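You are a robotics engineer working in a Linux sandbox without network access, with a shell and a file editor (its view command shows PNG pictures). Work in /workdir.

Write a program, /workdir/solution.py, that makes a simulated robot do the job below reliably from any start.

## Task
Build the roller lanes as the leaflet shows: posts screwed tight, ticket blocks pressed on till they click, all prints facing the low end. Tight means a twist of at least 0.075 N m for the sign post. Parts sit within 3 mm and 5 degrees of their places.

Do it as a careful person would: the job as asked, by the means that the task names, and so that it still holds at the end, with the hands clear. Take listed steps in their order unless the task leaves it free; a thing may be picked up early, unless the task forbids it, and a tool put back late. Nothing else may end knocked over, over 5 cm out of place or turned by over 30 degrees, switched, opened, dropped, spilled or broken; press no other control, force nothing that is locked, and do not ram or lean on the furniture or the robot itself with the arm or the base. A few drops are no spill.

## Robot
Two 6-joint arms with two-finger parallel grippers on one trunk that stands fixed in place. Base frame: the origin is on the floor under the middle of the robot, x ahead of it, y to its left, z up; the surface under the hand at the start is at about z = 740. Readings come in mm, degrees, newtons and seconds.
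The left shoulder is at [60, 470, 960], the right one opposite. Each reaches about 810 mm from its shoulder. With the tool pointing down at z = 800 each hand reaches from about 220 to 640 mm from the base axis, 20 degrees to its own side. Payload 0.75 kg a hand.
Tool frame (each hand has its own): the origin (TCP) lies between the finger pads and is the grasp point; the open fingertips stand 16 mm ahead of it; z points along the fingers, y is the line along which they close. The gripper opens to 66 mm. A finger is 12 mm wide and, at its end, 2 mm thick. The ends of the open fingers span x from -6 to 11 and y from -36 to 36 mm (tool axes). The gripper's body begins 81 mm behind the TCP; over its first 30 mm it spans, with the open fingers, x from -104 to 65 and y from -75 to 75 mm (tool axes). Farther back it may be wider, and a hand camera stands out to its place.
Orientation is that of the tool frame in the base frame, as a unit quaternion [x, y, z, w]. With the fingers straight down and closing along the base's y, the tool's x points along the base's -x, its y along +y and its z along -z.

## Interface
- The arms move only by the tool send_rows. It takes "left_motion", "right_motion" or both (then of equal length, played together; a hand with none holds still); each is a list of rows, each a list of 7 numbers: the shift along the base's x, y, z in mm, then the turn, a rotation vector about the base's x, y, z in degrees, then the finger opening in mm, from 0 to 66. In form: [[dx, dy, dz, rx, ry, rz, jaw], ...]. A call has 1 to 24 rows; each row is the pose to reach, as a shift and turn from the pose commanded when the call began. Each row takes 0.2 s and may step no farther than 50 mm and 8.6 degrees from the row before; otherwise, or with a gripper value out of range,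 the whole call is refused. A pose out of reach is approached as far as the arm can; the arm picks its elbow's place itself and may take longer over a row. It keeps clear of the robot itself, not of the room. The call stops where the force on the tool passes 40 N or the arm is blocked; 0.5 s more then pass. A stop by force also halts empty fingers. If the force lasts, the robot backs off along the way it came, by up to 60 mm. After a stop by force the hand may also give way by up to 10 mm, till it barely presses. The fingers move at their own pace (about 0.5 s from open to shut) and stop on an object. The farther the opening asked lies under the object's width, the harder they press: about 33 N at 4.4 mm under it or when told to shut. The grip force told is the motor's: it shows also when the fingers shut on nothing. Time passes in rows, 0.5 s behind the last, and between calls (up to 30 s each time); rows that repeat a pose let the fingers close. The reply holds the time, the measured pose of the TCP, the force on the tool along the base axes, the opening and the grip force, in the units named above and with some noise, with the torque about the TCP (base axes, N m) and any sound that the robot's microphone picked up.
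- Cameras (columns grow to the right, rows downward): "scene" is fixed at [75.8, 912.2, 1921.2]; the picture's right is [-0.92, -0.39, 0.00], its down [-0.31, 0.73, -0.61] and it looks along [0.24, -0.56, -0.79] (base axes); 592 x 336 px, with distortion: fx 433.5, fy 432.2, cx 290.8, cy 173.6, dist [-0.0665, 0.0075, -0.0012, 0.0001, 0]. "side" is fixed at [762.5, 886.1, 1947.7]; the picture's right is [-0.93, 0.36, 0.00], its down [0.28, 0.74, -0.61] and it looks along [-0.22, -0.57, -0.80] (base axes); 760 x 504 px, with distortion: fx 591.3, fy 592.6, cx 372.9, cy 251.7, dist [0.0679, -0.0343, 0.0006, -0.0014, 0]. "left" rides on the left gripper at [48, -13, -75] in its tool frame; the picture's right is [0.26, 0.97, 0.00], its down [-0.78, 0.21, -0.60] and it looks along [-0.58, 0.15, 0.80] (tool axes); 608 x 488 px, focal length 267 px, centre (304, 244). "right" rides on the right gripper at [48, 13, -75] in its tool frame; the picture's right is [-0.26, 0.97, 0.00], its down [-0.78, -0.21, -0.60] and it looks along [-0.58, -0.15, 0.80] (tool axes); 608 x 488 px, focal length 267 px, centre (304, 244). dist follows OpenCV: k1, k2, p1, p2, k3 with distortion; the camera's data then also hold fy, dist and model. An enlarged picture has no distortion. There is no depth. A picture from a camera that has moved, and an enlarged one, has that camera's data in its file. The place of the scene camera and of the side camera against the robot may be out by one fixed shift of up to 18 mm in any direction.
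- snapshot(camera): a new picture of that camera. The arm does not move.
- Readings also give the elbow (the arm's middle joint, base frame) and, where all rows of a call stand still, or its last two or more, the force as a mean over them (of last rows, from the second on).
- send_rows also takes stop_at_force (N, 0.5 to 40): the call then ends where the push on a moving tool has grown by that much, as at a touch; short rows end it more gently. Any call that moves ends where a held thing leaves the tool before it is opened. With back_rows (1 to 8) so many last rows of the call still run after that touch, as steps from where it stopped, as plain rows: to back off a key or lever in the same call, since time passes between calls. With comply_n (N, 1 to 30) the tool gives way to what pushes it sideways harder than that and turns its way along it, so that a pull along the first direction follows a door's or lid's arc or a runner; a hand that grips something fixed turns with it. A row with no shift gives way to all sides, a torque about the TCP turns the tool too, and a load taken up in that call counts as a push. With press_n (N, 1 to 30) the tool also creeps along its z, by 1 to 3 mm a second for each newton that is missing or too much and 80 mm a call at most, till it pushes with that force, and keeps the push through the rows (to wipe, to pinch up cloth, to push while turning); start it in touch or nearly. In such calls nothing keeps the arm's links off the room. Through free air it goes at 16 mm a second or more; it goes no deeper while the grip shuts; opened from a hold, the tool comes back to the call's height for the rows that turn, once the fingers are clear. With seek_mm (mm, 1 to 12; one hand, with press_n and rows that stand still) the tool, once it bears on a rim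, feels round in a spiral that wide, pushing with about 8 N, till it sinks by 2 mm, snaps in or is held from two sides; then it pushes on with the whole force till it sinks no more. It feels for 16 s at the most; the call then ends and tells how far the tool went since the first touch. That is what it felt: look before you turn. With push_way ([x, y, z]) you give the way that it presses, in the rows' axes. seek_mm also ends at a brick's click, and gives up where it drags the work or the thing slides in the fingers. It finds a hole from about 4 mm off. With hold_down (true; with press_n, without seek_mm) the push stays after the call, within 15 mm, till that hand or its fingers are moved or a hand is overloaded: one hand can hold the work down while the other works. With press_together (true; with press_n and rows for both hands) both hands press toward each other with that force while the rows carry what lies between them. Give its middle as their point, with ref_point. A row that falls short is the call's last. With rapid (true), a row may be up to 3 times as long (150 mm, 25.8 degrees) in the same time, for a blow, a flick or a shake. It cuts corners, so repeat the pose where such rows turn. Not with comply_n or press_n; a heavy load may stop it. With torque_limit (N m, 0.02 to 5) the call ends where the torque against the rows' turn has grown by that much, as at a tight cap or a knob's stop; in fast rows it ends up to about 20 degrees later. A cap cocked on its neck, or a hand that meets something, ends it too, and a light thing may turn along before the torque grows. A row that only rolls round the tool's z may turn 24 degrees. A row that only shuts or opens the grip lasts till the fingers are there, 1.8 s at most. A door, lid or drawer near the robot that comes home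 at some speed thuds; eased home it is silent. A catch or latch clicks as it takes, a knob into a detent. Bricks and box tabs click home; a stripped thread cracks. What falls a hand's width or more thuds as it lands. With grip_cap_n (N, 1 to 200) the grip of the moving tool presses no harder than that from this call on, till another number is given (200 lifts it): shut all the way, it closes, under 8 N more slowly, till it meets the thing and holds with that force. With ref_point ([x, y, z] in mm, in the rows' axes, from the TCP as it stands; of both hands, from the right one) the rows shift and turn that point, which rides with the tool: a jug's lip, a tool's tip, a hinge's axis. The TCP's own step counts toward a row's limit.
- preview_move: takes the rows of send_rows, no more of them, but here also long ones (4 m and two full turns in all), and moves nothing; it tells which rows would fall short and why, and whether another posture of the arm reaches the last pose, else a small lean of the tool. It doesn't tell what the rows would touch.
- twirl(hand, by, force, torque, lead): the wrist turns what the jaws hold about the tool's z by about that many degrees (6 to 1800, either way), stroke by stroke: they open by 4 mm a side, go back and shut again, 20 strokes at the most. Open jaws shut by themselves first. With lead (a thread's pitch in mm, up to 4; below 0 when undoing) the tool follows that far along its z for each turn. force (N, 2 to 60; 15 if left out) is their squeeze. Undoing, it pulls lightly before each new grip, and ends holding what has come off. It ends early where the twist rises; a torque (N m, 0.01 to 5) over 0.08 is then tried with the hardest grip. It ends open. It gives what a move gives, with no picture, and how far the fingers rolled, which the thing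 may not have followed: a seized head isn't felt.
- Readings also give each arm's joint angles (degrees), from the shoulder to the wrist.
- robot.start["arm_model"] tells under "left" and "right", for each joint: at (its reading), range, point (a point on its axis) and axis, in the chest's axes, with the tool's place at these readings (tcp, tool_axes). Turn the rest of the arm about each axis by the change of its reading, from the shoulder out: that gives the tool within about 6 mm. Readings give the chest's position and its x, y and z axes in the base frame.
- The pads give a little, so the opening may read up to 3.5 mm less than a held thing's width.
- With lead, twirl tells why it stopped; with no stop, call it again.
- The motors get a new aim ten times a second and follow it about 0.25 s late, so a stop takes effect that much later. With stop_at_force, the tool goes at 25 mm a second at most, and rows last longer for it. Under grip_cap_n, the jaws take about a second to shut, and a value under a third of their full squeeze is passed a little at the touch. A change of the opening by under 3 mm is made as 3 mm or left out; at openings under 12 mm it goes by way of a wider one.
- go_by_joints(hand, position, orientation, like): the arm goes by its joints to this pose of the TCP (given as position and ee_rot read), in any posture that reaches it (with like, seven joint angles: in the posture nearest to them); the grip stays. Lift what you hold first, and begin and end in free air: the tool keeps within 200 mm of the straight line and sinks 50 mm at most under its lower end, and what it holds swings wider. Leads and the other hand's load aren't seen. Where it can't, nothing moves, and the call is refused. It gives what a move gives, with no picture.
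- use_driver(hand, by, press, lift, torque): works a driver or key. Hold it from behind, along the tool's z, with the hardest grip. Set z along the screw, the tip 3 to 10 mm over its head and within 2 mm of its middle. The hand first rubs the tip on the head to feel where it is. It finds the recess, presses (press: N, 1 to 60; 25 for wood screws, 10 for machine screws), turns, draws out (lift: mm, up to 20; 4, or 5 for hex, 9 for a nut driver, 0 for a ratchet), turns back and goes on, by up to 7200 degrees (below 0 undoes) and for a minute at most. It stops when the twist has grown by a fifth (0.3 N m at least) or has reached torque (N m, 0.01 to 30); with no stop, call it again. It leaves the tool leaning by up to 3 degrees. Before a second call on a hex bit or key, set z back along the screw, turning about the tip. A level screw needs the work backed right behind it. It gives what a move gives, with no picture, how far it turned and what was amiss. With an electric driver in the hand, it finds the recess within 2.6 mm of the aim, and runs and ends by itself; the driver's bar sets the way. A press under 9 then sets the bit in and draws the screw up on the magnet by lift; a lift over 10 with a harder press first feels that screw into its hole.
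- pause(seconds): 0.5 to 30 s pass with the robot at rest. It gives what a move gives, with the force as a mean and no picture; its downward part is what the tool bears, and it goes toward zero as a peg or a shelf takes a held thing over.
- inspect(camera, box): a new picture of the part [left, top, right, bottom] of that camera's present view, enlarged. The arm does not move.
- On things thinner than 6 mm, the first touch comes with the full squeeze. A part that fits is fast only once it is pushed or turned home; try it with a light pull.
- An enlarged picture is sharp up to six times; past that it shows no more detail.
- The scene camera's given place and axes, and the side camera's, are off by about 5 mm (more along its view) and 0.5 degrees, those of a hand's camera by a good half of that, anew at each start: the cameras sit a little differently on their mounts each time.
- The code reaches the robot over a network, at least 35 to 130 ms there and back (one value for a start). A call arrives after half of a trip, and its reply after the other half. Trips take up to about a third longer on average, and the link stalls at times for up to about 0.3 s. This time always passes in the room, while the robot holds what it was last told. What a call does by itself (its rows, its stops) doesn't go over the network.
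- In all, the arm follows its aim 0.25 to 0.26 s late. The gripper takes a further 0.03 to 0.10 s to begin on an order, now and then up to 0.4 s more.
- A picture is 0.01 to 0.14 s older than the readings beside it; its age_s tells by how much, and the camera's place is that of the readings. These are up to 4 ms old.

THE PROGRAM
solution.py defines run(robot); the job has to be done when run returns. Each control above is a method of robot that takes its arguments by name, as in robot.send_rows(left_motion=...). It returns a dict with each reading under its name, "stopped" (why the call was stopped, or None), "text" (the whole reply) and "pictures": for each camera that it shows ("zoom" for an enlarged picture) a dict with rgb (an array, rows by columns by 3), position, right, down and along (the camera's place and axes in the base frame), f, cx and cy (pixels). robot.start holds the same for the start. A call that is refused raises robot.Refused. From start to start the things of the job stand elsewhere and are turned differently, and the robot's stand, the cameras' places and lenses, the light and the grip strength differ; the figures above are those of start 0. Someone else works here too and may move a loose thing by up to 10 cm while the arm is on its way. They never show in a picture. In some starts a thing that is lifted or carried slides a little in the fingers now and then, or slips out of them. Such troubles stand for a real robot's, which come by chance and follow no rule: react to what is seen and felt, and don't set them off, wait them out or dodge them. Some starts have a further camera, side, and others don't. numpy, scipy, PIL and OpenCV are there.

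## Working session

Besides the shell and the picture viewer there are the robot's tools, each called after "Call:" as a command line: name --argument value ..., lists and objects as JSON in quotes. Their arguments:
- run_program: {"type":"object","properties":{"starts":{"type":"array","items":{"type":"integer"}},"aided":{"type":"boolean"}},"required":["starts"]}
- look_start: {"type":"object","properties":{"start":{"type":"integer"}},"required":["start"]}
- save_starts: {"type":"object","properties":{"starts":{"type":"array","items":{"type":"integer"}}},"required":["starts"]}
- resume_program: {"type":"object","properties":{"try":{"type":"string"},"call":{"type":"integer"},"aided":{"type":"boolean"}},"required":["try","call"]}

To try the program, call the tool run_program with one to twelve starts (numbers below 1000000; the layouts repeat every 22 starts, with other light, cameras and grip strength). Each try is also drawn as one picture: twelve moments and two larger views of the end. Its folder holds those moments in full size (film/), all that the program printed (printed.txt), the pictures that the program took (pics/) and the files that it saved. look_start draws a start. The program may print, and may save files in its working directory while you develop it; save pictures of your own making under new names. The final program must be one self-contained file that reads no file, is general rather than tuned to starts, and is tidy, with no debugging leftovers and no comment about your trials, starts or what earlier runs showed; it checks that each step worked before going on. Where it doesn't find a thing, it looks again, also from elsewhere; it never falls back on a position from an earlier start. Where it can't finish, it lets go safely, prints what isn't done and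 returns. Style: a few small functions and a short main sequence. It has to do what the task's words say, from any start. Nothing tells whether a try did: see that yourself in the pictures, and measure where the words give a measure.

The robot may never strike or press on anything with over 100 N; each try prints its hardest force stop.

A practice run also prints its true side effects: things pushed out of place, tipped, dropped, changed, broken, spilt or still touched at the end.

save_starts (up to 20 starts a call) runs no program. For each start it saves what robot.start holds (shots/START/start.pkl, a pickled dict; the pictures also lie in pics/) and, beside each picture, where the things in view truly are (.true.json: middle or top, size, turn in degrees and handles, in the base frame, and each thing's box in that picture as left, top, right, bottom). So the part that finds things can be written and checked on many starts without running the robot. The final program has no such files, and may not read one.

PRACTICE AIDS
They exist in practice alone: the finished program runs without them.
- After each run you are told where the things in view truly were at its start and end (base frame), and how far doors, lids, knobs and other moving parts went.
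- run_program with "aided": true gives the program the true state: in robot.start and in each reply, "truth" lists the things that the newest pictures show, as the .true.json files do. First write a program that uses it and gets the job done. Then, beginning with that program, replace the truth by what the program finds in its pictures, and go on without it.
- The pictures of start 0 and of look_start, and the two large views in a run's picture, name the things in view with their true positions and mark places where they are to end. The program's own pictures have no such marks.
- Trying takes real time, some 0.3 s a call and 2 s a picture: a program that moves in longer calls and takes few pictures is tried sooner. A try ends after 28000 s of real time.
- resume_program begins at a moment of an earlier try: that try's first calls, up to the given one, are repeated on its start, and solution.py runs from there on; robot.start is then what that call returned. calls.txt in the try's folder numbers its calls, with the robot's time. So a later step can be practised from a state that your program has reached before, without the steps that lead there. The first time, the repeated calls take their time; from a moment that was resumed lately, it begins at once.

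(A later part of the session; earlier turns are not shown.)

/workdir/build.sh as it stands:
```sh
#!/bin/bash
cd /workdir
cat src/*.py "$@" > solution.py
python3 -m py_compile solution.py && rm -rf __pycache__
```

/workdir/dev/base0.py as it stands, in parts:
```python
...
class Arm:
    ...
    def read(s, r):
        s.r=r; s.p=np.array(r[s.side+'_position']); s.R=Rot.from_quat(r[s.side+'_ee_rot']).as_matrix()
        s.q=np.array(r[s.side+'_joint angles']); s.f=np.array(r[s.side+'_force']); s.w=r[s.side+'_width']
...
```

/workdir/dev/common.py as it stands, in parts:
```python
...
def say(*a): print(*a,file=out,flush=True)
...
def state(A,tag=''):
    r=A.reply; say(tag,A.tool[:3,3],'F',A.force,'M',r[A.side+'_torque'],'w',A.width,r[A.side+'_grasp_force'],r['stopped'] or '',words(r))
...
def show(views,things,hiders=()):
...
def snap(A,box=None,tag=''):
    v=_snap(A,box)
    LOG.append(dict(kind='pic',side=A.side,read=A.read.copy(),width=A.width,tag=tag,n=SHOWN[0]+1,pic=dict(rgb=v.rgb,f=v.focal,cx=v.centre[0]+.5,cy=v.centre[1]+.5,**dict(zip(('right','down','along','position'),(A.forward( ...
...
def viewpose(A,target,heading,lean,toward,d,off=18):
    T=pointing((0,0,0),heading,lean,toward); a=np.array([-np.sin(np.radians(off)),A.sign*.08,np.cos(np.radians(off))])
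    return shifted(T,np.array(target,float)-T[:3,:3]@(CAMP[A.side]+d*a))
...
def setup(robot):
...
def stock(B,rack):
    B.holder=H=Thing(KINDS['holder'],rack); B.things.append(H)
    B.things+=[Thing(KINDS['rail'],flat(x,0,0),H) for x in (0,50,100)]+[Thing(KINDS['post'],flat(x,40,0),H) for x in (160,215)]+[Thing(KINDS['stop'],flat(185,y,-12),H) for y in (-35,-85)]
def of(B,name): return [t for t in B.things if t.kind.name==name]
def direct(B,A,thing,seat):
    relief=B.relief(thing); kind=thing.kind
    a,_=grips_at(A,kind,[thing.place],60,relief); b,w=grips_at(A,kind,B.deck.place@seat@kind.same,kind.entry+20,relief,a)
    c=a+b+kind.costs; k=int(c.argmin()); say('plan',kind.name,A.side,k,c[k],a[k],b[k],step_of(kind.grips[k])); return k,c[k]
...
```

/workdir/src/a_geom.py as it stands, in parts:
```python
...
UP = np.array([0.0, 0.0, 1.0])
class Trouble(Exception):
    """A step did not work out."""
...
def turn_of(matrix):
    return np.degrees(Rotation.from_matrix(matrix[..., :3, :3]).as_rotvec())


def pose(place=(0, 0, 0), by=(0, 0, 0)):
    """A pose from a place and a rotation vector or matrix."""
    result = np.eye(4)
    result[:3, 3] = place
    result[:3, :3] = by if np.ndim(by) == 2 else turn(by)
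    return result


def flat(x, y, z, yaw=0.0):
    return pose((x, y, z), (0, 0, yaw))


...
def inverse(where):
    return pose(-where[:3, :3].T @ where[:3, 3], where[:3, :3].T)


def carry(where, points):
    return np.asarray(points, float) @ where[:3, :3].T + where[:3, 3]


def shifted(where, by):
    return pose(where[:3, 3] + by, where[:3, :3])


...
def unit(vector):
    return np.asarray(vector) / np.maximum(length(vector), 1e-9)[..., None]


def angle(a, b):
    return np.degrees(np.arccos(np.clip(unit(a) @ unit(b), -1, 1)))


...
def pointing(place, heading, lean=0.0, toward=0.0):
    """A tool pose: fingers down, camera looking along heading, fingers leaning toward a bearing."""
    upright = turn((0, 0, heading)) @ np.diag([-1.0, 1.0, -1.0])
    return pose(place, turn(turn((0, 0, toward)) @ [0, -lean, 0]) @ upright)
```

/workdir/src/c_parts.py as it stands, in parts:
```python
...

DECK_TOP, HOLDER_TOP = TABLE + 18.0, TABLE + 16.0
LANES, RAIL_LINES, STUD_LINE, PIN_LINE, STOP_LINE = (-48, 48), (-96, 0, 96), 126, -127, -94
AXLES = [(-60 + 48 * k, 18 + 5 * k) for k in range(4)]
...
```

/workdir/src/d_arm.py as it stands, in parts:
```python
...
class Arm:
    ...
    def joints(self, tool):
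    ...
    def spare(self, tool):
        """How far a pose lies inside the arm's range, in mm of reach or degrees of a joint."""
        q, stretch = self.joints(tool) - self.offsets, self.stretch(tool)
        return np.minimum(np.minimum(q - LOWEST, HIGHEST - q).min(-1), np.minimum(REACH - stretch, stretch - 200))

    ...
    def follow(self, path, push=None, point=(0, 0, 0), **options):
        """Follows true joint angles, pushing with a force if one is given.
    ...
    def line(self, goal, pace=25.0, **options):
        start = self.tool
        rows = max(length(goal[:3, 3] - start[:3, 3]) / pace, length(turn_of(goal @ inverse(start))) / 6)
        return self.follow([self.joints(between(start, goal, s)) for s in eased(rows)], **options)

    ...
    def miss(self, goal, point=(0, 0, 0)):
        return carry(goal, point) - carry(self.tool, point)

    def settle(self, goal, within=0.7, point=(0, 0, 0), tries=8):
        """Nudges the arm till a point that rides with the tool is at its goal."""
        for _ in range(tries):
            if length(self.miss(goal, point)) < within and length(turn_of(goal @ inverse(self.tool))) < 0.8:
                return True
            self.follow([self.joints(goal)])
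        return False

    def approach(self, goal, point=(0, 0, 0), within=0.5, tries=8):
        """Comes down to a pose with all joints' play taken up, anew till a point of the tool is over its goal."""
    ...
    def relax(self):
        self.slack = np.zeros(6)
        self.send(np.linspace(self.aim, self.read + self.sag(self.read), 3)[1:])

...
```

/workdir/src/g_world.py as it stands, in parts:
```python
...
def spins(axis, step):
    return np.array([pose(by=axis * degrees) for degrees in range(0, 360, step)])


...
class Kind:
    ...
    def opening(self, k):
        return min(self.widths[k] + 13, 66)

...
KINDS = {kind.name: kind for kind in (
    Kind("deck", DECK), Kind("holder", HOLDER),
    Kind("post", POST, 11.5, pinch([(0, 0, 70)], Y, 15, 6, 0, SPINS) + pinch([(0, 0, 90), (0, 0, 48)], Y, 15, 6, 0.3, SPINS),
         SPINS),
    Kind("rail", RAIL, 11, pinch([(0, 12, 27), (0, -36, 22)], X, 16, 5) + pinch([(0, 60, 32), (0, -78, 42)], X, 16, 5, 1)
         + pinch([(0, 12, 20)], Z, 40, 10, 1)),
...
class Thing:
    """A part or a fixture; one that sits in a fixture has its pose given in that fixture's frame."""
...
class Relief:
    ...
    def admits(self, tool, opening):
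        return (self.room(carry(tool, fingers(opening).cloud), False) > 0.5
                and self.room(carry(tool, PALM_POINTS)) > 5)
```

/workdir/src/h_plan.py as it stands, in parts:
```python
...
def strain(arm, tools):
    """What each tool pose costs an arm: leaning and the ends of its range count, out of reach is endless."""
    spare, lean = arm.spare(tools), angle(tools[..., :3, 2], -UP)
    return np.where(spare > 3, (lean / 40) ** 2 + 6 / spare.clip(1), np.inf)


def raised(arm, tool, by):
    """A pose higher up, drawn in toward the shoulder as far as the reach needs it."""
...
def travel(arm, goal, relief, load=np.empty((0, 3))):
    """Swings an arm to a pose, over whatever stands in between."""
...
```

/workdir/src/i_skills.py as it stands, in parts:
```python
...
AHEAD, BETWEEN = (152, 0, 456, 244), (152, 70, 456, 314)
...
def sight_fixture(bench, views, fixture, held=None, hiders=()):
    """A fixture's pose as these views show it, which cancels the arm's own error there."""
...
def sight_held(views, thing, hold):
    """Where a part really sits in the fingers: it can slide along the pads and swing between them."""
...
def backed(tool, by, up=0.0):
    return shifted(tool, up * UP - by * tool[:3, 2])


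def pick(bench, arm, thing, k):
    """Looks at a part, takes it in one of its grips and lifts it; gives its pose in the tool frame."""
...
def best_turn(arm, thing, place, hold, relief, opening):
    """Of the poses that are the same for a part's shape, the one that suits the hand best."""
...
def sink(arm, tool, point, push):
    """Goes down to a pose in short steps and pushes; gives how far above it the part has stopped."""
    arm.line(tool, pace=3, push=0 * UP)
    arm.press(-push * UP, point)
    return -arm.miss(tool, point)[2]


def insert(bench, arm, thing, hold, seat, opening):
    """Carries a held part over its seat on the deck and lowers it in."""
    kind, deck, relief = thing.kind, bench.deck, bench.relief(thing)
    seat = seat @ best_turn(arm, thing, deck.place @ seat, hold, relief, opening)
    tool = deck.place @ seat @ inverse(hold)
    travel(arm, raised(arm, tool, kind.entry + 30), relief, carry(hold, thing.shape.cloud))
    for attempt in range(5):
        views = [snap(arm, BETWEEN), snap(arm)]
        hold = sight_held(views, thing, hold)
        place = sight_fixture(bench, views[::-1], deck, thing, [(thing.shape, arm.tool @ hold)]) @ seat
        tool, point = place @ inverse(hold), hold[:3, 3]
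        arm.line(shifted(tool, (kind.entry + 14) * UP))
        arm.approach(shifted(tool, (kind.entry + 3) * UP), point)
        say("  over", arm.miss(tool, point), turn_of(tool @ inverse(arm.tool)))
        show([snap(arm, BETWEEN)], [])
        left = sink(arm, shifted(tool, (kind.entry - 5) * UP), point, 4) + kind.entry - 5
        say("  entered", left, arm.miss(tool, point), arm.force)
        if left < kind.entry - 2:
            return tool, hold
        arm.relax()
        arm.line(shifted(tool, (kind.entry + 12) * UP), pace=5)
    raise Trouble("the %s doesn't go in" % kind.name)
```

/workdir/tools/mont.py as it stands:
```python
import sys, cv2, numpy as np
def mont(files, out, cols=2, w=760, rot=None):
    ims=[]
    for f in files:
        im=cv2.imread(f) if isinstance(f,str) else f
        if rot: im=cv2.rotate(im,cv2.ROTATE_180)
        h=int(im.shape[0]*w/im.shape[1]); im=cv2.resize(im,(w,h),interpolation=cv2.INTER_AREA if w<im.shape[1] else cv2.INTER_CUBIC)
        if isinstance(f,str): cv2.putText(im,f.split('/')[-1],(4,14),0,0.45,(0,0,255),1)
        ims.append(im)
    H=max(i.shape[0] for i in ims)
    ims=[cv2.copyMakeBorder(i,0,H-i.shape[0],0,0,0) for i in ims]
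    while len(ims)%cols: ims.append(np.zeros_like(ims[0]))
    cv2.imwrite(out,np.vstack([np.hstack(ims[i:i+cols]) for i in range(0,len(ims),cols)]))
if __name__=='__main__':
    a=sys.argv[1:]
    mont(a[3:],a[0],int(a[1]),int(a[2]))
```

View /workdir/tmp/a.png

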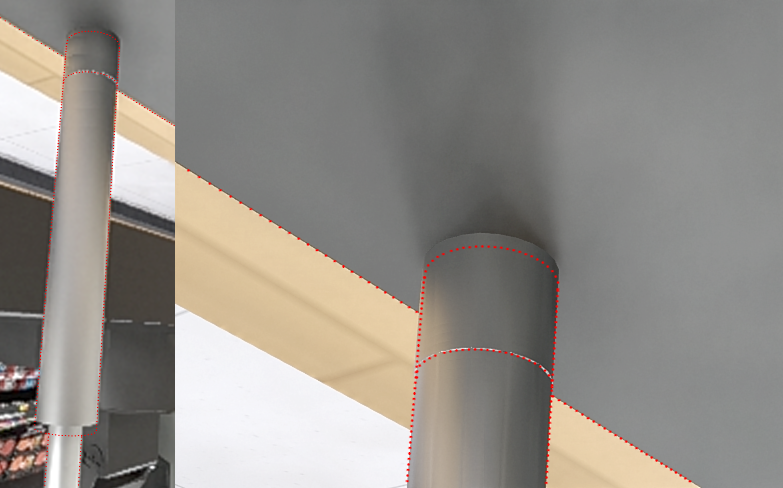

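```bash
cd /workdir && python3 - <<'EOF'
s=open('/workdir/src/i_skills.py').read()
old=s[s.index("def insert("):]
new='''def insert(bench, arm, thing, hold, seat, opening):
    """Carries a held part over its seat on the deck, lowers it in and lets go."""
    kind, deck, relief = thing.kind, bench.deck, bench.relief(thing)
    seat = seat @ best_turn(arm, thing, deck.place @ seat, hold, relief, opening)
    tool = deck.place @ seat @ inverse(hold)
    travel(arm, raised(arm, tool, kind.entry + 25), relief, carry(hold, thing.shape.cloud))
    for attempt in range(5):
        views = [snap(arm, BETWEEN), snap(arm)]
        hold = sight_held(views, thing, hold)
        place = sight_fixture(bench, views[::-1], deck, thing, [(thing.shape, arm.tool @ hold)]) @ seat
        tool, point = place @ inverse(hold), hold[:3, 3]
        arm.line(shifted(tool, (kind.entry + 14) * UP))
        arm.approach(shifted(tool, (kind.entry + 3) * UP), point)
        say("  over", arm.miss(tool, point), turn_of(tool @ inverse(arm.tool)))
        left = sink(arm, shifted(tool, (kind.entry - 6) * UP), point, 3) + kind.entry - 6
        say("  entered", left, arm.miss(tool, point), arm.force)
        if left < kind.entry - 3.5:
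            if kind.name != "post":
                left = sink(arm, tool, point, 8)
            state(arm, "  sunk %.1f %s" % (left, arm.miss(tool, point)))
            if left < 2.5 or kind.name == "post":
                break
        show([snap(arm)], [])
        arm.relax()
        arm.line(shifted(tool, (kind.entry + 12) * UP), pace=5)
    else:
        raise Trouble("the %s doesn't go in" % kind.name)
    arm.relax()
    arm.grip(opening)
    thing.local, thing.fixture = seat, deck
    withdraw(arm)


def withdraw(arm):
    arm.line(backed(arm.tool, 20), pace=6)
    arm.line(raised(arm, arm.tool, 50))


def stroke_for(arm, post, relief):
    """The tool poses of the best stroke that an arm can make round a post, clockwise, and their cost."""
    strokes = []
    for tilt in range(-50, 51, 10):
        grip = pose((0, 0, 72), (180, 0, 0)) @ pose(by=(0, tilt, 0)) @ pose((-2.5, 0, -6))
        tools = post.place @ spins(-Z, 8) @ grip
        rolls = arm.joints(tools)[:, 5]
        good = [spare > 6 and relief.admits(tool, 30) for spare, tool in zip(arm.spare(tools), tools)]
        good = good & (abs(rolls - np.roll(rolls, 1)) < 30)
        for first in range(len(tools)):
            count = int(np.cumprod(np.roll(good, -first))[:22].sum())
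            if count > 4:
                stroke = np.roll(tools, -first, axis=0)[:count]
                strokes.append((strain(arm, stroke).mean() + 20 / count, arm, stroke))
    return strokes


def screw(bench, post, turns):
    """Turns a post down its stud, stroke by stroke, till the fingers slip on it."""
    relief = bench.relief(post)
    strokes = [stroke for arm in bench.arms for stroke in stroke_for(arm, post, relief)]
    _, arm, stroke = min(strokes, key=lambda s: s[0])
    say("stroke", arm.side, len(stroke), angle(stroke[0, :3, 2], -UP))
    stroke, middle = inverse(bench.deck.place) @ stroke, len(stroke) // 2
    arm.grip(40)
    travel(arm, raised(arm, backed(bench.deck.place @ stroke[middle], 30), 45), bench.relief())
    stroke = sight_fixture(bench, [snap(arm)], bench.deck) @ stroke
    path = arm.joints(stroke)
    arm.line(stroke[middle], pace=10)
    arm.grip(30)
    arm.follow(path[middle::-1])
    for _ in range(int(np.ceil(turns * 360 / 8 / (len(path) - 1)))):
        arm.settle(stroke[0], 1.5, tries=2)
        arm.grip(0)
        arm.follow([path[0], *path], push=-2 * UP)
        state(arm, "  stroke %s" % arm.miss(stroke[-1]))
        say("     ", [(t["centre"], t["yaw"], t["tilt"]) for t in arm.robot.snapshot(camera=arm.side)["truth"] if t["name"] in ("sign post", "lane deck") and t["centre"][1] > -300])
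        arm.grip(30)
        arm.follow(path[::-1])
    withdraw(arm)
'''
s=s.replace(old,new)
open('/workdir/src/i_skills.py','w').write(s)
EOF
sed -i 's/DECK_TOP, HOLDER_TOP = TABLE + 18.0/DECK_TOP, HOLDER_TOP = TABLE + 20.0/' src/c_parts.py; rm tmp/cal_*.pkl
cat > dev/e9.py <<'EOF'
def tr(robot,name,side='right'): say('TRUE',[(t['centre'],t['yaw'],t['tilt'],t['foot_top_z']) for t in robot.snapshot(camera=side)['truth'] if t['name']==name])
def move(B,A,thing,seat):
    k,c=direct(B,A,thing,seat)
    if c==np.inf: say('no plan'); return False
    hold=pick(B,A,thing,k); insert(B,A,thing,hold,seat,thing.kind.opening(k)); return True
def main(robot):
    global strain
    B=setup(robot); A=B.right; stock(B,flat(506.5,-358.3,756,-109.7))
    B.things.append(Thing(KINDS['header'],flat(655,-511,740,-92)@flat(0,2,0)))
    post=of(B,'post')[0]; move(B,A,post,flat(48,126,0)); tr(robot,'sign post')
    old=strain; strain=lambda arm,tools:((angle(tools[..., :3, 2], -UP)-30)/5)**2+(arm.side=='left')*9
    screw(B,post,4.2); strain=old
    for rail,x in zip(of(B,'rail'),(96,0,-96)): move(B,A,rail,flat(x,0,0)); tr(robot,'side rail')
EOF
./build.sh dev/common.py dev/e9.py
```

```text
(no output)
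```

Call:
run_program --starts '[1]' --aided true

```text
start 1: the program ran to its end; ended at 401 s after 248 calls; force stops 0; side effects: none; picture: runs/017_start1/film.png
truly, at the start (base frame, mm): lane deck middle [421.0, -153.0, 756.0], turned 91.0 degrees; side rail middle [501.0, -361.0, 778.0], turned -110.0 degrees; side rail middle [484.0, -408.0, 778.0], turned -110.0 degrees; side rail middle [467.0, -455.0, 778.0], turned -110.0 degrees; roller middle [273.0, 90.0, 751.0], turned -88.0 degrees; roller middle [587.0, 121.0, 751.0], turned -64.0 degrees; roller middle [515.0, 252.0, 757.0], turned 95.0 degrees; roller middle [378.0, -6.0, 751.0], turned -2.0 degrees; roller middle [324.0, 295.0, 754.0], turned 82.0 degrees; roller middle [388.0, 148.0, 757.0], turned -54.0 degrees; roller middle [388.0, 299.0, 754.0], turned 76.0 degrees; roller middle [498.0, 78.0, 757.0], turned -90.0 degrees; front stop middle [359.0, -506.0, 774.0], turned -110.0 degrees; front stop middle [406.0, -523.0, 774.0], turned -110.0 degrees; header sign middle [655.0, -511.0, 765.0], turned -92.0 degrees; sign post middle [485.0, -525.0, 815.0], turned -110.0 degrees
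truly, at the end (base frame, mm): lane deck middle [420.0, -154.0, 756.0], turned 92.0 degrees; side rail middle [416.0, -58.0, 784.0], turned 92.0 degrees; side rail middle [420.0, -153.0, 784.0], turned 92.0 degrees; side rail middle [423.0, -250.0, 784.0], turned 92.0 degrees; roller middle [273.0, 90.0, 751.0], turned -88.0 degrees; roller middle [587.0, 121.0, 751.0], turned -64.0 degrees; roller middle [515.0, 252.0, 757.0], turned 95.0 degrees; roller middle [378.0, -6.0, 751.0], turned -2.0 degrees; roller middle [324.0, 295.0, 754.0], turned 82.0 degrees; roller middle [388.0, 148.0, 757.0], turned -54.0 degrees; roller middle [388.0, 299.0, 754.0], turned 76.0 degrees; roller middle [498.0, 78.0, 757.0], turned -90.0 degrees; front stop middle [359.0, -506.0, 774.0], turned -110.0 degrees; front stop middle [406.0, -523.0, 774.0], turned -110.0 degrees; header sign middle [655.0, -511.0, 765.0], turned -92.0 degrees; sign post middle [292.0, -110.0, 821.0], turned 61.0 degrees
20 [2.36 2.8  2.39 1.78 2.21 1.98 1.56 1.61 2.64 3.22 0.61 1.01 0.9  0.69 1.69 0.94 1.18 1.22 1.25 1.29] [ 424.14 -150.4   760.  ] 91.4924130184766
```

```bash
cd /workdir && cat runs/017_start1/printed.txt | tail; grep -v '\[s0' runs/017_start1/out.txt | cut -c1-220
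```

```text
20 [2.36 2.8  2.39 1.78 2.21 1.98 1.56 1.61 2.64 3.22 0.61 1.01 0.9  0.69 1.69 0.94 1.18 1.22 1.25 1.29] [ 424.14 -150.4   760.  ] 91.4924130184766
plan post right 558 0.28503622708761395 0.1430078114752042 0.14202841561240975 [ -1.77  -1.77  76.   166.3   68.88  -0.  ]
  fixture holder 0.84 773 [-0.2   0.01  0.75  0.03  0.21 -0.02] [0.06 0.09 0.11 0.04 0.04 0.03]
  at grip [-1.09 -1.09 -2.39]
  shut [ 490.28 -518.83  834.57] F [ 7.7 -3.5 -0.7] M [-0.05, 0.17, -0.01] w 13.6 32.0  
  lifted [ 491.18 -517.24  855.31] F [ 0.3 -0.1 -5.9] M [-0.13, -0.22, 0.03] w 13.6 32.6  
  held post 0.84 177 [ 0.76  0.02  2.75 -0.77  0.41  0.08] [0.13 0.05 0.19 0.04 0.1  0.77]
  fixture deck 0.90 135 [-0.46  0.27  0.29 -0.24  0.14  0.01] [0.14 0.09 0.3  0.21 0.14 0.09]
  over [ -0.28   0.24 -14.08] [ 0.15 -0.   -0.06]
  entered 4.623992069851738 [ 0.35  1.12 -4.62] [0.  0.2 5. ]
  sunk 4.6 [ 0.35  1.12 -4.62] [ 296.8  -110.18  843.05] F [0.  0.2 5. ] M [0.16, -0.15, -0.04] w 13.6 32.1  
TRUE [([293.0, -109.0, 824.0], 60.0, 0, [765.0, 884.0])]
stroke right 22 29.999999999999993
  fixture deck 0.90 240 [-0.6   0.21  0.35 -0.13 -0.01  0.25] [0.11 0.1  0.23 0.07 0.09 0.05]
  stroke [ 0.71  0.15 -0.21] [ 299.26 -104.08  836.25] F [ 4.4  8.2 -1.2] M [-0.12, 0.13, 0.06] w 13.6 31.7  
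      [([420.0, -153.0, 756.0], 92.0, 0), ([293.0, -109.0, 824.0], -108.0, 0)]
  stroke [ 2.22  0.77 -1.33] [ 297.75 -104.7   837.37] F [4.1 8.6 1.1] M [-0.22, 0.07, 0.08] w 13.6 31.6  
      [([420.0, -153.0, 756.0], 91.0, 0), ([293.0, -108.0, 823.0], 85.0, 0)]
  stroke [ 0.08 -0.3   0.54] [ 299.89 -103.64  835.5 ] F [ 6.7  8.8 -0.3] M [-0.1, 0.11, 0.08] w 13.6 31.8  
      [([420.0, -153.0, 756.0], 92.0, 0), ([293.0, -109.0, 823.0], -79.0, 0)]
  stroke [0.54 0.09 1.75] [ 299.43 -104.02  834.29] F [ 7.1  9.5 -2.2] M [-0.12, 0.26, 0.06] w 13.6 32.3  
      [([420.0, -153.0, 756.0], 92.0, 0), ([293.0, -109.0, 822.0], 115.0, 0)]
  stroke [1.25 1.38 2.07] [ 298.72 -105.31  833.97] F [ 5.1  7.5 -0.9] M [-0.27, 0.24, 0.06] w 13.6 31.8  
      [([420.0, -154.0, 756.0], 92.0, 0), ([292.0, -110.0, 821.0], -54.0, 0)]
  stroke [ 3.45  2.67 -2.39] [ 296.52 -106.6   838.43] F [-2.6 -2.6  4.4] M [-0.31, 0.23, 0.09] w 13.6 31.9  
      [([420.0, -154.0, 756.0], 92.0, 0), ([292.0, -109.0, 821.0], 141.0, 0)]
  stroke [ 0.12 -0.09  1.19] [ 299.85 -103.85  834.85] F [ 7.7 10.   0.1] M [-0.2, 0.05, 0.23] w 13.6 32.4  
      [([420.0, -154.0, 756.0], 92.0, 0), ([292.0, -109.0, 821.0], 61.0, 0)]
  stroke [-0.54 -0.96  1.55] [ 300.51 -102.97  834.49] F [ 6.5  8.8 -2.9] M [-0.18, 0.08, 0.2] w 13.6 32.3  
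      [([420.0, -154.0, 756.0], 92.0, 0), ([292.0, -109.0, 821.0], 61.0, 0)]
  stroke [-1.2  -1.11  1.95] [ 301.17 -102.82  834.09] F [ 9.   9.7 -3.7] M [-0.22, 0.04, 0.22] w 13.6 31.7  
      [([420.0, -154.0, 756.0], 92.0, 0), ([292.0, -110.0, 821.0], 61.0, 0)]
plan rail right 18 0.5779748497648858 0.2543734264237946 0.32360142334109115 [  0.     9.5   32.   127.28 127.28  -0.  ]
  fixture holder 0.88 600 [ 0.41 -0.58  0.03 -0.06  0.02  0.04] [0.05 0.08 0.11 0.09 0.08 0.03]
  at grip [-1.09  0.15 -0.44]
  shut [ 515.95 -361.67  788.46] F [-7.8 -1.8  1.7] M [0.08, -0.18, -0.03] w 15.4 32.1  
  lifted [ 515.75 -361.25  809.89] F [-0.3 -2.  -5.7] M [0.11, -0.18, -0.03] w 15.4 31.9  
  held rail 0.79 432 [-1.24  0.15  0.52 -0.19  0.04  0.19] [0.04 0.02 0.07 0.06 0.07 0.03]
  fixture deck 0.95 100 [-0.44  1.31  0.01 -0.01 -0.01  0.09] [0.07 0.22 0.15 0.16 0.13 0.14]
  over [ -0.09  -0.19 -15.48] [0.02 0.04 0.16]
  entered 4.302956742142669 [ 0.15  0.33 -4.3 ] [3.  3.7 1.3]
  sunk 0.5 [-0.31  0.3  -0.51] [408.47 -57.05 792.91] F [ 9.7  9.5 14.7] M [-0.18, 0.37, 0.02] w 15.4 32.1  
TRUE [([416.0, -58.0, 784.0], 92.0, 0, [750.0, 817.0]), ([484.0, -408.0, 778.0], -110.0, 0, [745.0, 812.0]), ([467.0, -455.0, 778.0], -110.0, 0, [745.0, 812.0])]
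plan rail right 126 0.43020336747169385 0.18845754781032814 0.24174581966136574 [   0.    -33.5    27.   -127.28  127.28    0.  ]
  fixture holder 0.78 664 [-0.4   0.43 -0.    0.28 -0.02  0.06] [0.05 0.06 0.13 0.06 0.07 0.03]
  at grip [0.17 0.07 0.52]
  shut [ 457.87 -394.1   782.59] F [ 3.2  0.6 -0.3] M [0.07, -0.14, 0.0] w 15.4 31.7  
  lifted [ 460.94 -393.53  805.79] F [-0.9 -0.6 -6.2] M [0.03, -0.17, 0.04] w 15.4 32.1  
  held rail 0.67 395 [-0.15  0.13 -0.37 -0.18 -0.11  0.44] [0.05 0.03 0.08 0.07 0.08 0.04]
  fixture deck 0.87 199 [ 0.25 -0.4   0.06 -0.18  0.19  0.08] [0.09 0.11 0.1  0.11 0.09 0.07]
  over [  0.06   0.17 -13.37] [ 0.17 -0.07  0.12]
  entered 0.342141201073332 [-0.54  0.35 -0.34] [-2.9 -3.2  3.5]
  sunk 0.3 [-0.95 -0.31 -0.27] [ 457.16 -150.14  787.22] F [-3.6 -2.6 16.1] M [0.13, 0.04, 0.0] w 15.4 31.9  
TRUE [([416.0, -58.0, 784.0], 92.0, 0, [750.0, 817.0]), ([420.0, -153.0, 784.0], 92.0, 0, [750.0, 817.0]), ([467.0, -455.0, 778.0], -110.0, 0, [745.0, 812.0])]
plan rail right 54 0.4586463456245867 0.16996670648994358 0.2886796391346431 [   0.     14.5    32.   -127.28  127.28    0.  ]
  fixture holder 0.76 339 [-0.02  0.03 -0.48 -0.04  0.05 -0.18] [0.05 0.13 0.16 0.09 0.05 0.05]
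  at grip [0.69 0.47 0.35]
  shut [ 485.49 -457.91  787.  ] F [ 2.8 -0.3  5.7] M [-0.04, 0.33, -0.02] w 15.4 32.5  
  lifted [ 486.22 -458.03  809.4 ] F [-0.1  0.  -6.4] M [0.0, -0.24, 0.0] w 15.4 31.6  
  held rail 0.82 434 [-0.46  0.17 -1.39 -0.44 -0.57 -0.34] [0.04 0.03 0.07 0.06 0.1  0.05]
  fixture deck 0.91 192 [-0.14 -1.28  1.44 -0.03  0.3   0.03] [0.04 0.16 0.09 0.2  0.15 0.13]
  over [ -0.38  -0.02 -13.18] [0.02 0.14 0.07]
  entered 0.8330048439336224 [ 1.22  0.63 -0.83] [ 0.  -1.6  1.9]
  sunk -0.7 [-0.    0.28  0.66] [ 413.29 -248.14  791.87] F [-1.6 -0.1 11.9] M [0.11, -0.14, -0.02] w 15.4 32.2  
TRUE [([416.0, -58.0, 784.0], 92.0, 0, [750.0, 817.0]), ([420.0, -153.0, 784.0], 92.0, 0, [750.0, 817.0]), ([423.0, -250.0, 784.0], 92.0, 0, [750.0, 817.0])]
```

```bash
cd /workdir && sed -i 's/DECK_TOP, HOLDER_TOP = TABLE + 20.0/DECK_TOP, HOLDER_TOP = TABLE + 21.0/' src/c_parts.py && cat > dev/e10.py <<'EOF'
def tr(robot,name,side='right'): say('TRUE',[(t['centre'],t['yaw'],t['tilt'],t['foot_top_z']) for t in robot.snapshot(camera=side)['truth'] if t['name']==name])
def move(B,thing,seat,arms=None):
    c,k,A=min(((c,k,A) for A in arms or B.arms for k,c in [direct(B,A,thing,seat)]),key=lambda x:x[0])
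    if c==np.inf: say('no plan'); return False
    for o in B.arms:
        if o is not A: travel(o,pointing((300,o.sign*470,1050),0),B.relief())
    hold=pick(B,A,thing,k); insert(B,A,thing,hold,seat,thing.kind.opening(k)); return A
def main(robot):
    B=setup(robot); stock(B,flat(506.5,-358.3,756,-109.7)); D=B.deck; D.local=flat(423.3,-151.4,760,91.9)
    B.things.append(Thing(KINDS['header'],flat(655,-511,740,-92)@flat(0,2,0)))
    for t,s in zip(of(B,'rail')+of(B,'post')[:1],[flat(x,0,0) for x in (96,0,-96)]+[flat(48,126,0)]): t.local,t.fixture=s,D
    for p,y in [((273,90,751),-88),((587,121,751),-64),((378,-6,751),-2),((498,78,757),-90)]: B.things.append(Thing(KINDS['roller'],flat(*p,y)))
    post=of(B,'post')[1]; move(B,post,flat(-48,126,0)); screw(B,post,3.8)
    for t,(x,k) in zip(of(B,'roller'),[(48,3),(48,0),(-48,0),(48,1)]):
        A=move(B,t,flat(x,*AXLES[k]))
        if A: tr(robot,'roller',A.side)
    for t,x in zip(of(B,'stop'),LANES): move(B,t,flat(x,STOP_LINE,5)); tr(robot,'front stop')
    move(B,of(B,'header')[0],flat(0,126,100)); tr(robot,'header sign')
EOF
./build.sh dev/common.py dev/e10.py
```

```text
(no output)
```

Call:
resume_program --try "017_start1" --call 248 --aided true

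```text
start 1: the program crashed; ended at 681 s after 169 calls; force stops 0; side effects: lanes stop is still touched; picture: runs/018_start1/film.png
truly, at the start (base frame, mm): lane deck middle [421.0, -153.0, 756.0], turned 91.0 degrees; side rail middle [501.0, -361.0, 778.0], turned -110.0 degrees; side rail middle [484.0, -408.0, 778.0], turned -110.0 degrees; side rail middle [467.0, -455.0, 778.0], turned -110.0 degrees; roller middle [273.0, 90.0, 751.0], turned -88.0 degrees; roller middle [587.0, 121.0, 751.0], turned -64.0 degrees; roller middle [515.0, 252.0, 757.0], turned 95.0 degrees; roller middle [378.0, -6.0, 751.0], turned -2.0 degrees; roller middle [324.0, 295.0, 754.0], turned 82.0 degrees; roller middle [388.0, 148.0, 757.0], turned -54.0 degrees; roller middle [388.0, 299.0, 754.0], turned 76.0 degrees; roller middle [498.0, 78.0, 757.0], turned -90.0 degrees; front stop middle [359.0, -506.0, 774.0], turned -110.0 degrees; front stop middle [406.0, -523.0, 774.0], turned -110.0 degrees; header sign middle [655.0, -511.0, 765.0], turned -92.0 degrees; sign post middle [485.0, -525.0, 815.0], turned -110.0 degrees
truly, at the end (base frame, mm): lane deck middle [420.0, -154.0, 756.0], turned 92.0 degrees; side rail middle [417.0, -58.0, 784.0], turned 92.0 degrees; side rail middle [420.0, -153.0, 784.0], turned 92.0 degrees; side rail middle [423.0, -249.0, 784.0], turned 92.0 degrees; roller middle [335.0, -108.0, 795.0], turned -88.0 degrees; roller middle [587.0, 121.0, 751.0], turned -64.0 degrees; roller middle [516.0, 252.0, 757.0], turned 95.0 degrees; roller middle [378.0, -6.0, 751.0], turned -2.0 degrees; roller middle [324.0, 295.0, 754.0], turned 82.0 degrees; roller middle [388.0, 148.0, 757.0], turned -54.0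 degrees; roller middle [388.0, 299.0, 754.0], turned 76.0 degrees; roller middle [431.0, -104.0, 785.0], turned -88.0 degrees; front stop middle [359.0, -506.0, 774.0], turned -110.0 degrees; front stop middle [404.0, -522.0, 774.0], turned -110.0 degrees; header sign middle [655.0, -511.0, 765.0], turned -92.0 degrees; sign post middle [292.0, -109.0, 821.0], turned 61.0 degrees
Traceback (most recent call last):
  File "solution.py", line 1052, in run
    try: main(robot)
         ~~~~^^^^^^^
  File "solution.py", line 1070, in main
    for t,x in zip(of(B,'stop'),LANES): move(B,t,flat(x,STOP_LINE,5)); tr(robot,'front stop')
                                        ~~~~^^^^^^^^^^^^^^^^^^^^^^^^^
  File "solution.py", line 1060, in move
    hold=pick(B,A,thing,k); insert(B,A,thing,hold,seat,thing.kind.opening(k)); return A
  File "solution.py", line 876, in pick
    raise Trouble("the fingers missed the %s" % kind.name)
<run_path>.Trouble: the fingers missed the stop
```

```bash
cd /workdir && cat runs/018_start1/printed.txt | tail -8; grep -v '\[s0\|stroke \[\|^      \[' runs/018_start1/out.txt | cut -c1-200
```

```text
  File "solution.py", line 1070, in main
    for t,x in zip(of(B,'stop'),LANES): move(B,t,flat(x,STOP_LINE,5)); tr(robot,'front stop')
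                                        ~~~~^^^^^^^^^^^^^^^^^^^^^^^^^
  File "solution.py", line 1060, in move
    hold=pick(B,A,thing,k); insert(B,A,thing,hold,seat,thing.kind.opening(k)); return A
  File "solution.py", line 876, in pick
    raise Trouble("the fingers missed the %s" % kind.name)
<run_path>.Trouble: the fingers missed the stop
plan post left 0 inf inf inf [-2.5  0.  64.   0.   0.   0. ]
plan post right 234 0.3107701421575932 0.14328525522747151 0.16748488693012167 [   0.      2.5    76.   -127.28  127.28    0.  ]
  fixture holder 0.89 109 [-0.17  0.44  0.12 -0.01  0.13  0.03] [0.17 0.58 0.94 0.11 0.09 0.13]
  at grip [ 0.14 -0.35 -0.03]
  shut [ 474.02 -574.84  832.04] F [ 8.6 -1.9 -0.2] M [0.11, 0.23, -0.03] w 13.6 32.2  
  lifted [ 474.82 -575.08  854.15] F [-0.1  1.  -5.6] M [0.0, -0.21, -0.03] w 13.6 31.9  
  held post 0.77 147 [-0.04  0.28  0.33  0.22  0.53 -0.06] [0.14 0.05 0.21 0.04 0.1  0.77]
  fixture deck 0.84 595 [ 0.03 -0.02  1.59 -0.01  0.34 -0.02] [0.06 0.04 0.17 0.07 0.07 0.04]
  over [ -0.57   0.32 -15.56] [-0.12  0.07  0.27]
  entered 2.5576042994396175 [ 0.42  1.2  -2.56] [-2.1 -2.7  5.1]
  sunk 2.6 [ 0.42  1.2  -2.56] [ 300.68 -202.27  840.71] F [-2.1 -2.7  5.1] M [0.06, -0.05, -0.03] w 13.6 31.5  
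stroke right 22 0.0
  fixture deck 0.72 412 [-0.11 -0.19  0.5   0.16  0.23 -0.06] [0.1  0.12 0.21 0.08 0.08 0.05]
plan roller left 465 2.4469090926116 1.1163584768944048 1.3305506157171951 [  2.58   0.     9.48 173.87  -0.   -46.59]
plan roller right 467 1.102269608046265 0.7123010051477108 0.3899686028985543 [ -0.81   0.     9.79 179.32  -0.   -15.69]
  loose roller 0.88 92 [ 1.54  0.35 -1.28 -0.09  0.03  0.55] [0.08 0.24 0.52 0.47 1.48 0.18]
  at grip [0.19 1.05 2.03]
  shut [273.81  89.45 756.2 ] F [3.6 8.1 0.1] M [-0.1, -0.04, 0.03] w 20.3 31.9  
  lifted [271.7   87.65 774.73] F [-1.1 -0.1 -5.6] M [0.22, -0.05, -0.06] w 20.3 31.3  
  held roller 0.84 261 [-2.28  0.23 -2.79 -0.06 -0.16  0.2 ] [0.02 0.13 0.08 0.72 0.07 0.14]
  fixture deck 0.76 358 [ 0.09  0.08  1.36 -0.32  0.59  0.47] [0.06 0.06 0.12 0.05 0.07 0.04]
  over [  0.43   0.09 -28.26] [-0.01  0.1   0.1 ]
  entered 15.50124032902852 [  1.89   1.31 -15.5 ] [1.4 0.7 3. ]
  sunk 1.0 [-0.47  0.11 -0.96] [ 339.78 -107.36  800.75] F [ 2.4  1.7 15.4] M [0.15, 0.03, 0.1] w 20.3 32.0  
TRUE [([335.0, -108.0, 795.0], -88.0, 15, [782.0, 808.0]), ([587.0, 121.0, 751.0], -64.0, 0, [740.0, 762.0]), ([515.0, 252.0, 757.0], 95.0, 3, [745.0, 768.0]), ([378.0, -6.0, 751.0], -2.0, 0, [740.0, 
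plan roller left 0 inf inf inf [-2.5  0.  -9.5  0.   0.   0. ]
plan roller right 0 inf inf inf [-2.5  0.  -9.5  0.   0.   0. ]
no plan
plan roller left 0 inf inf inf [-2.5  0.  -9.5  0.   0.   0. ]
plan roller right 0 inf inf inf [-2.5  0.  -9.5  0.   0.   0. ]
no plan
plan roller left 436 3.255920895292854 1.3576560899810295 1.8982648053118245 [ -8.02   0.     5.67 169.14   0.    61.56]
plan roller right 0 inf inf inf [-2.5  0.  -9.5  0.   0.   0. ]
  loose roller 0.88 91 [ 0.95  4.16 -1.37  0.43 -0.08 -0.02] [0.09 0.24 0.66 0.79 1.47 0.19]
  at grip [-0.57  0.56 -0.26]
  shut [499.56  88.78 761.69] F [-9.   5.   4.1] M [-0.05, 0.03, -0.01] w 20.3 32.2  
  lifted [493.75  90.07 775.  ] F [ 3.8 -1.7 -5.8] M [-0.04, -0.17, 0.17] w 20.3 31.4  
  held roller 0.83 193 [-0.53 -0.18  0.45 -0.01  0.39  0.11] [0.2  0.09 0.13 0.59 0.45 0.5 ]
  fixture deck 0.87 1010 [ 0.53  0.59  0.99  0.07  0.18 -0.46] [0.03 0.03 0.06 0.05 0.04 0.02]
  over [  0.28   0.34 -26.89] [ 0.21 -0.02 -0.07]
  entered 10.944822081611733 [ -0.55   1.17 -10.94] [-3.7  3.8  2. ]
  sunk 0.5 [-0.95  2.77 -0.54] [433.83 -97.25 790.63] F [ 1.4  0.5 16.6] M [0.21, 0.09, 0.05] w 20.3 31.7  
TRUE [([335.0, -108.0, 795.0], -88.0, 26, [780.0, 809.0]), ([587.0, 121.0, 751.0], -64.0, 0, [740.0, 762.0]), ([516.0, 252.0, 757.0], 95.0, 3, [746.0, 768.0]), ([378.0, -6.0, 751.0], -2.0, 0, [740.0, 
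plan stop left 0 inf inf inf [-2.5  0.  41.   0.   0.   0. ]
plan stop right 54 0.44933434432382824 0.19799128031954477 0.25134306400428347 [  -2.5    0.    63.  -180.     0.     0. ]
  fixture holder 0.75 260 [ 0.44  0.21  0.08  0.05  0.09 -0.11] [0.06 0.16 0.18 0.07 0.07 0.05]
  at grip [ 1.34 -0.46  1.15]
  shut [ 410.42 -518.09  805.11] F [-2.9  0.1  2.9] M [-0.02, -0.26, -0.02] w 7.7 32.4  
```

```bash
cd /workdir && cat > dev/e11.py <<'EOF'
def tour(B,A,target,tag,n,d=(130,170),seed=0,leans=(20,50)):
    rng=np.random.default_rng(seed); rel=B.relief(); got=[]
    for _ in range(20000):
        T=viewpose(A,target,rng.uniform(-180,180),rng.uniform(*leans),rng.uniform(-180,180),rng.uniform(*d),12)
        c=unit((T@A.lens)[:3,3]-target)
        if A.spare(T)>8 and rel.admits(shifted(T,-15*UP),66) and all(angle(c,g[0])>38 for g in got) and c[2]<.75: got.append((c,T))
        if len(got)==n: break
    for c,T in sorted(got,key=lambda g:A.joints(g[1])[5]):
        travel(A,T,rel); v=snap(A,(152,0,456,244),tag); snap(A,None,tag+'N'); show([v],[])
def main(robot):
    B=setup(robot); stock(B,flat(506.5,-358.3,756,-109.7)); A=B.right
    B.things.append(Thing(KINDS['header'],flat(655,-511,740,-92)@flat(0,2,0)))
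    tour(B,A,of(B,'stop')[1].middle,'stop',4)
    tour(B,A,of(B,'header')[0].middle,'header',5,(190,230))
EOF
./build.sh dev/common.py dev/e11.py
```

```text
(no output)
```

Call:
run_program --starts '[1]'

```text
start 1: the program ran to its end; ended at 49 s after 26 calls; force stops 0; side effects: none; picture: runs/019_start1/film.png
truly, at the start (base frame, mm): lane deck middle [421.0, -153.0, 756.0], turned 91.0 degrees; side rail middle [501.0, -361.0, 778.0], turned -110.0 degrees; side rail middle [484.0, -408.0, 778.0], turned -110.0 degrees; side rail middle [467.0, -455.0, 778.0], turned -110.0 degrees; roller middle [273.0, 90.0, 751.0], turned -88.0 degrees; roller middle [587.0, 121.0, 751.0], turned -64.0 degrees; roller middle [515.0, 252.0, 757.0], turned 95.0 degrees; roller middle [378.0, -6.0, 751.0], turned -2.0 degrees; roller middle [324.0, 295.0, 754.0], turned 82.0 degrees; roller middle [388.0, 148.0, 757.0], turned -54.0 degrees; roller middle [388.0, 299.0, 754.0], turned 76.0 degrees; roller middle [498.0, 78.0, 757.0], turned -90.0 degrees; front stop middle [359.0, -506.0, 774.0], turned -110.0 degrees; front stop middle [406.0, -523.0, 774.0], turned -110.0 degrees; header sign middle [655.0, -511.0, 765.0], turned -92.0 degrees; sign post middle [485.0, -525.0, 815.0], turned -110.0 degrees
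truly, at the end (base frame, mm): lane deck middle [421.0, -153.0, 756.0], turned 91.0 degrees; side rail middle [501.0, -361.0, 778.0], turned -110.0 degrees; side rail middle [484.0, -408.0, 778.0], turned -110.0 degrees; side rail middle [467.0, -455.0, 778.0], turned -110.0 degrees; roller middle [273.0, 90.0, 751.0], turned -88.0 degrees; roller middle [587.0, 121.0, 751.0], turned -64.0 degrees; roller middle [515.0, 252.0, 757.0], turned 95.0 degrees; roller middle [378.0, -6.0, 751.0], turned -2.0 degrees; roller middle [324.0, 295.0, 754.0], turned 82.0 degrees; roller middle [388.0, 148.0, 757.0], turned -54.0 degrees; roller middle [388.0, 299.0, 754.0], turned 76.0 degrees; roller middle [498.0, 78.0, 757.0], turned -90.0 degrees; front stop middle [359.0, -506.0, 774.0], turned -110.0 degrees; front stop middle [406.0, -523.0, 774.0], turned -110.0 degrees; header sign middle [655.0, -511.0, 765.0], turned -92.0 degrees; sign post middle [485.0, -525.0, 815.0], turned -110.0 degrees
```

```bash
cd /workdir && python3 tools/mont.py tmp/m.png 3 480 runs/019_start1/s0*.jpg
```

```text
(no output)
```

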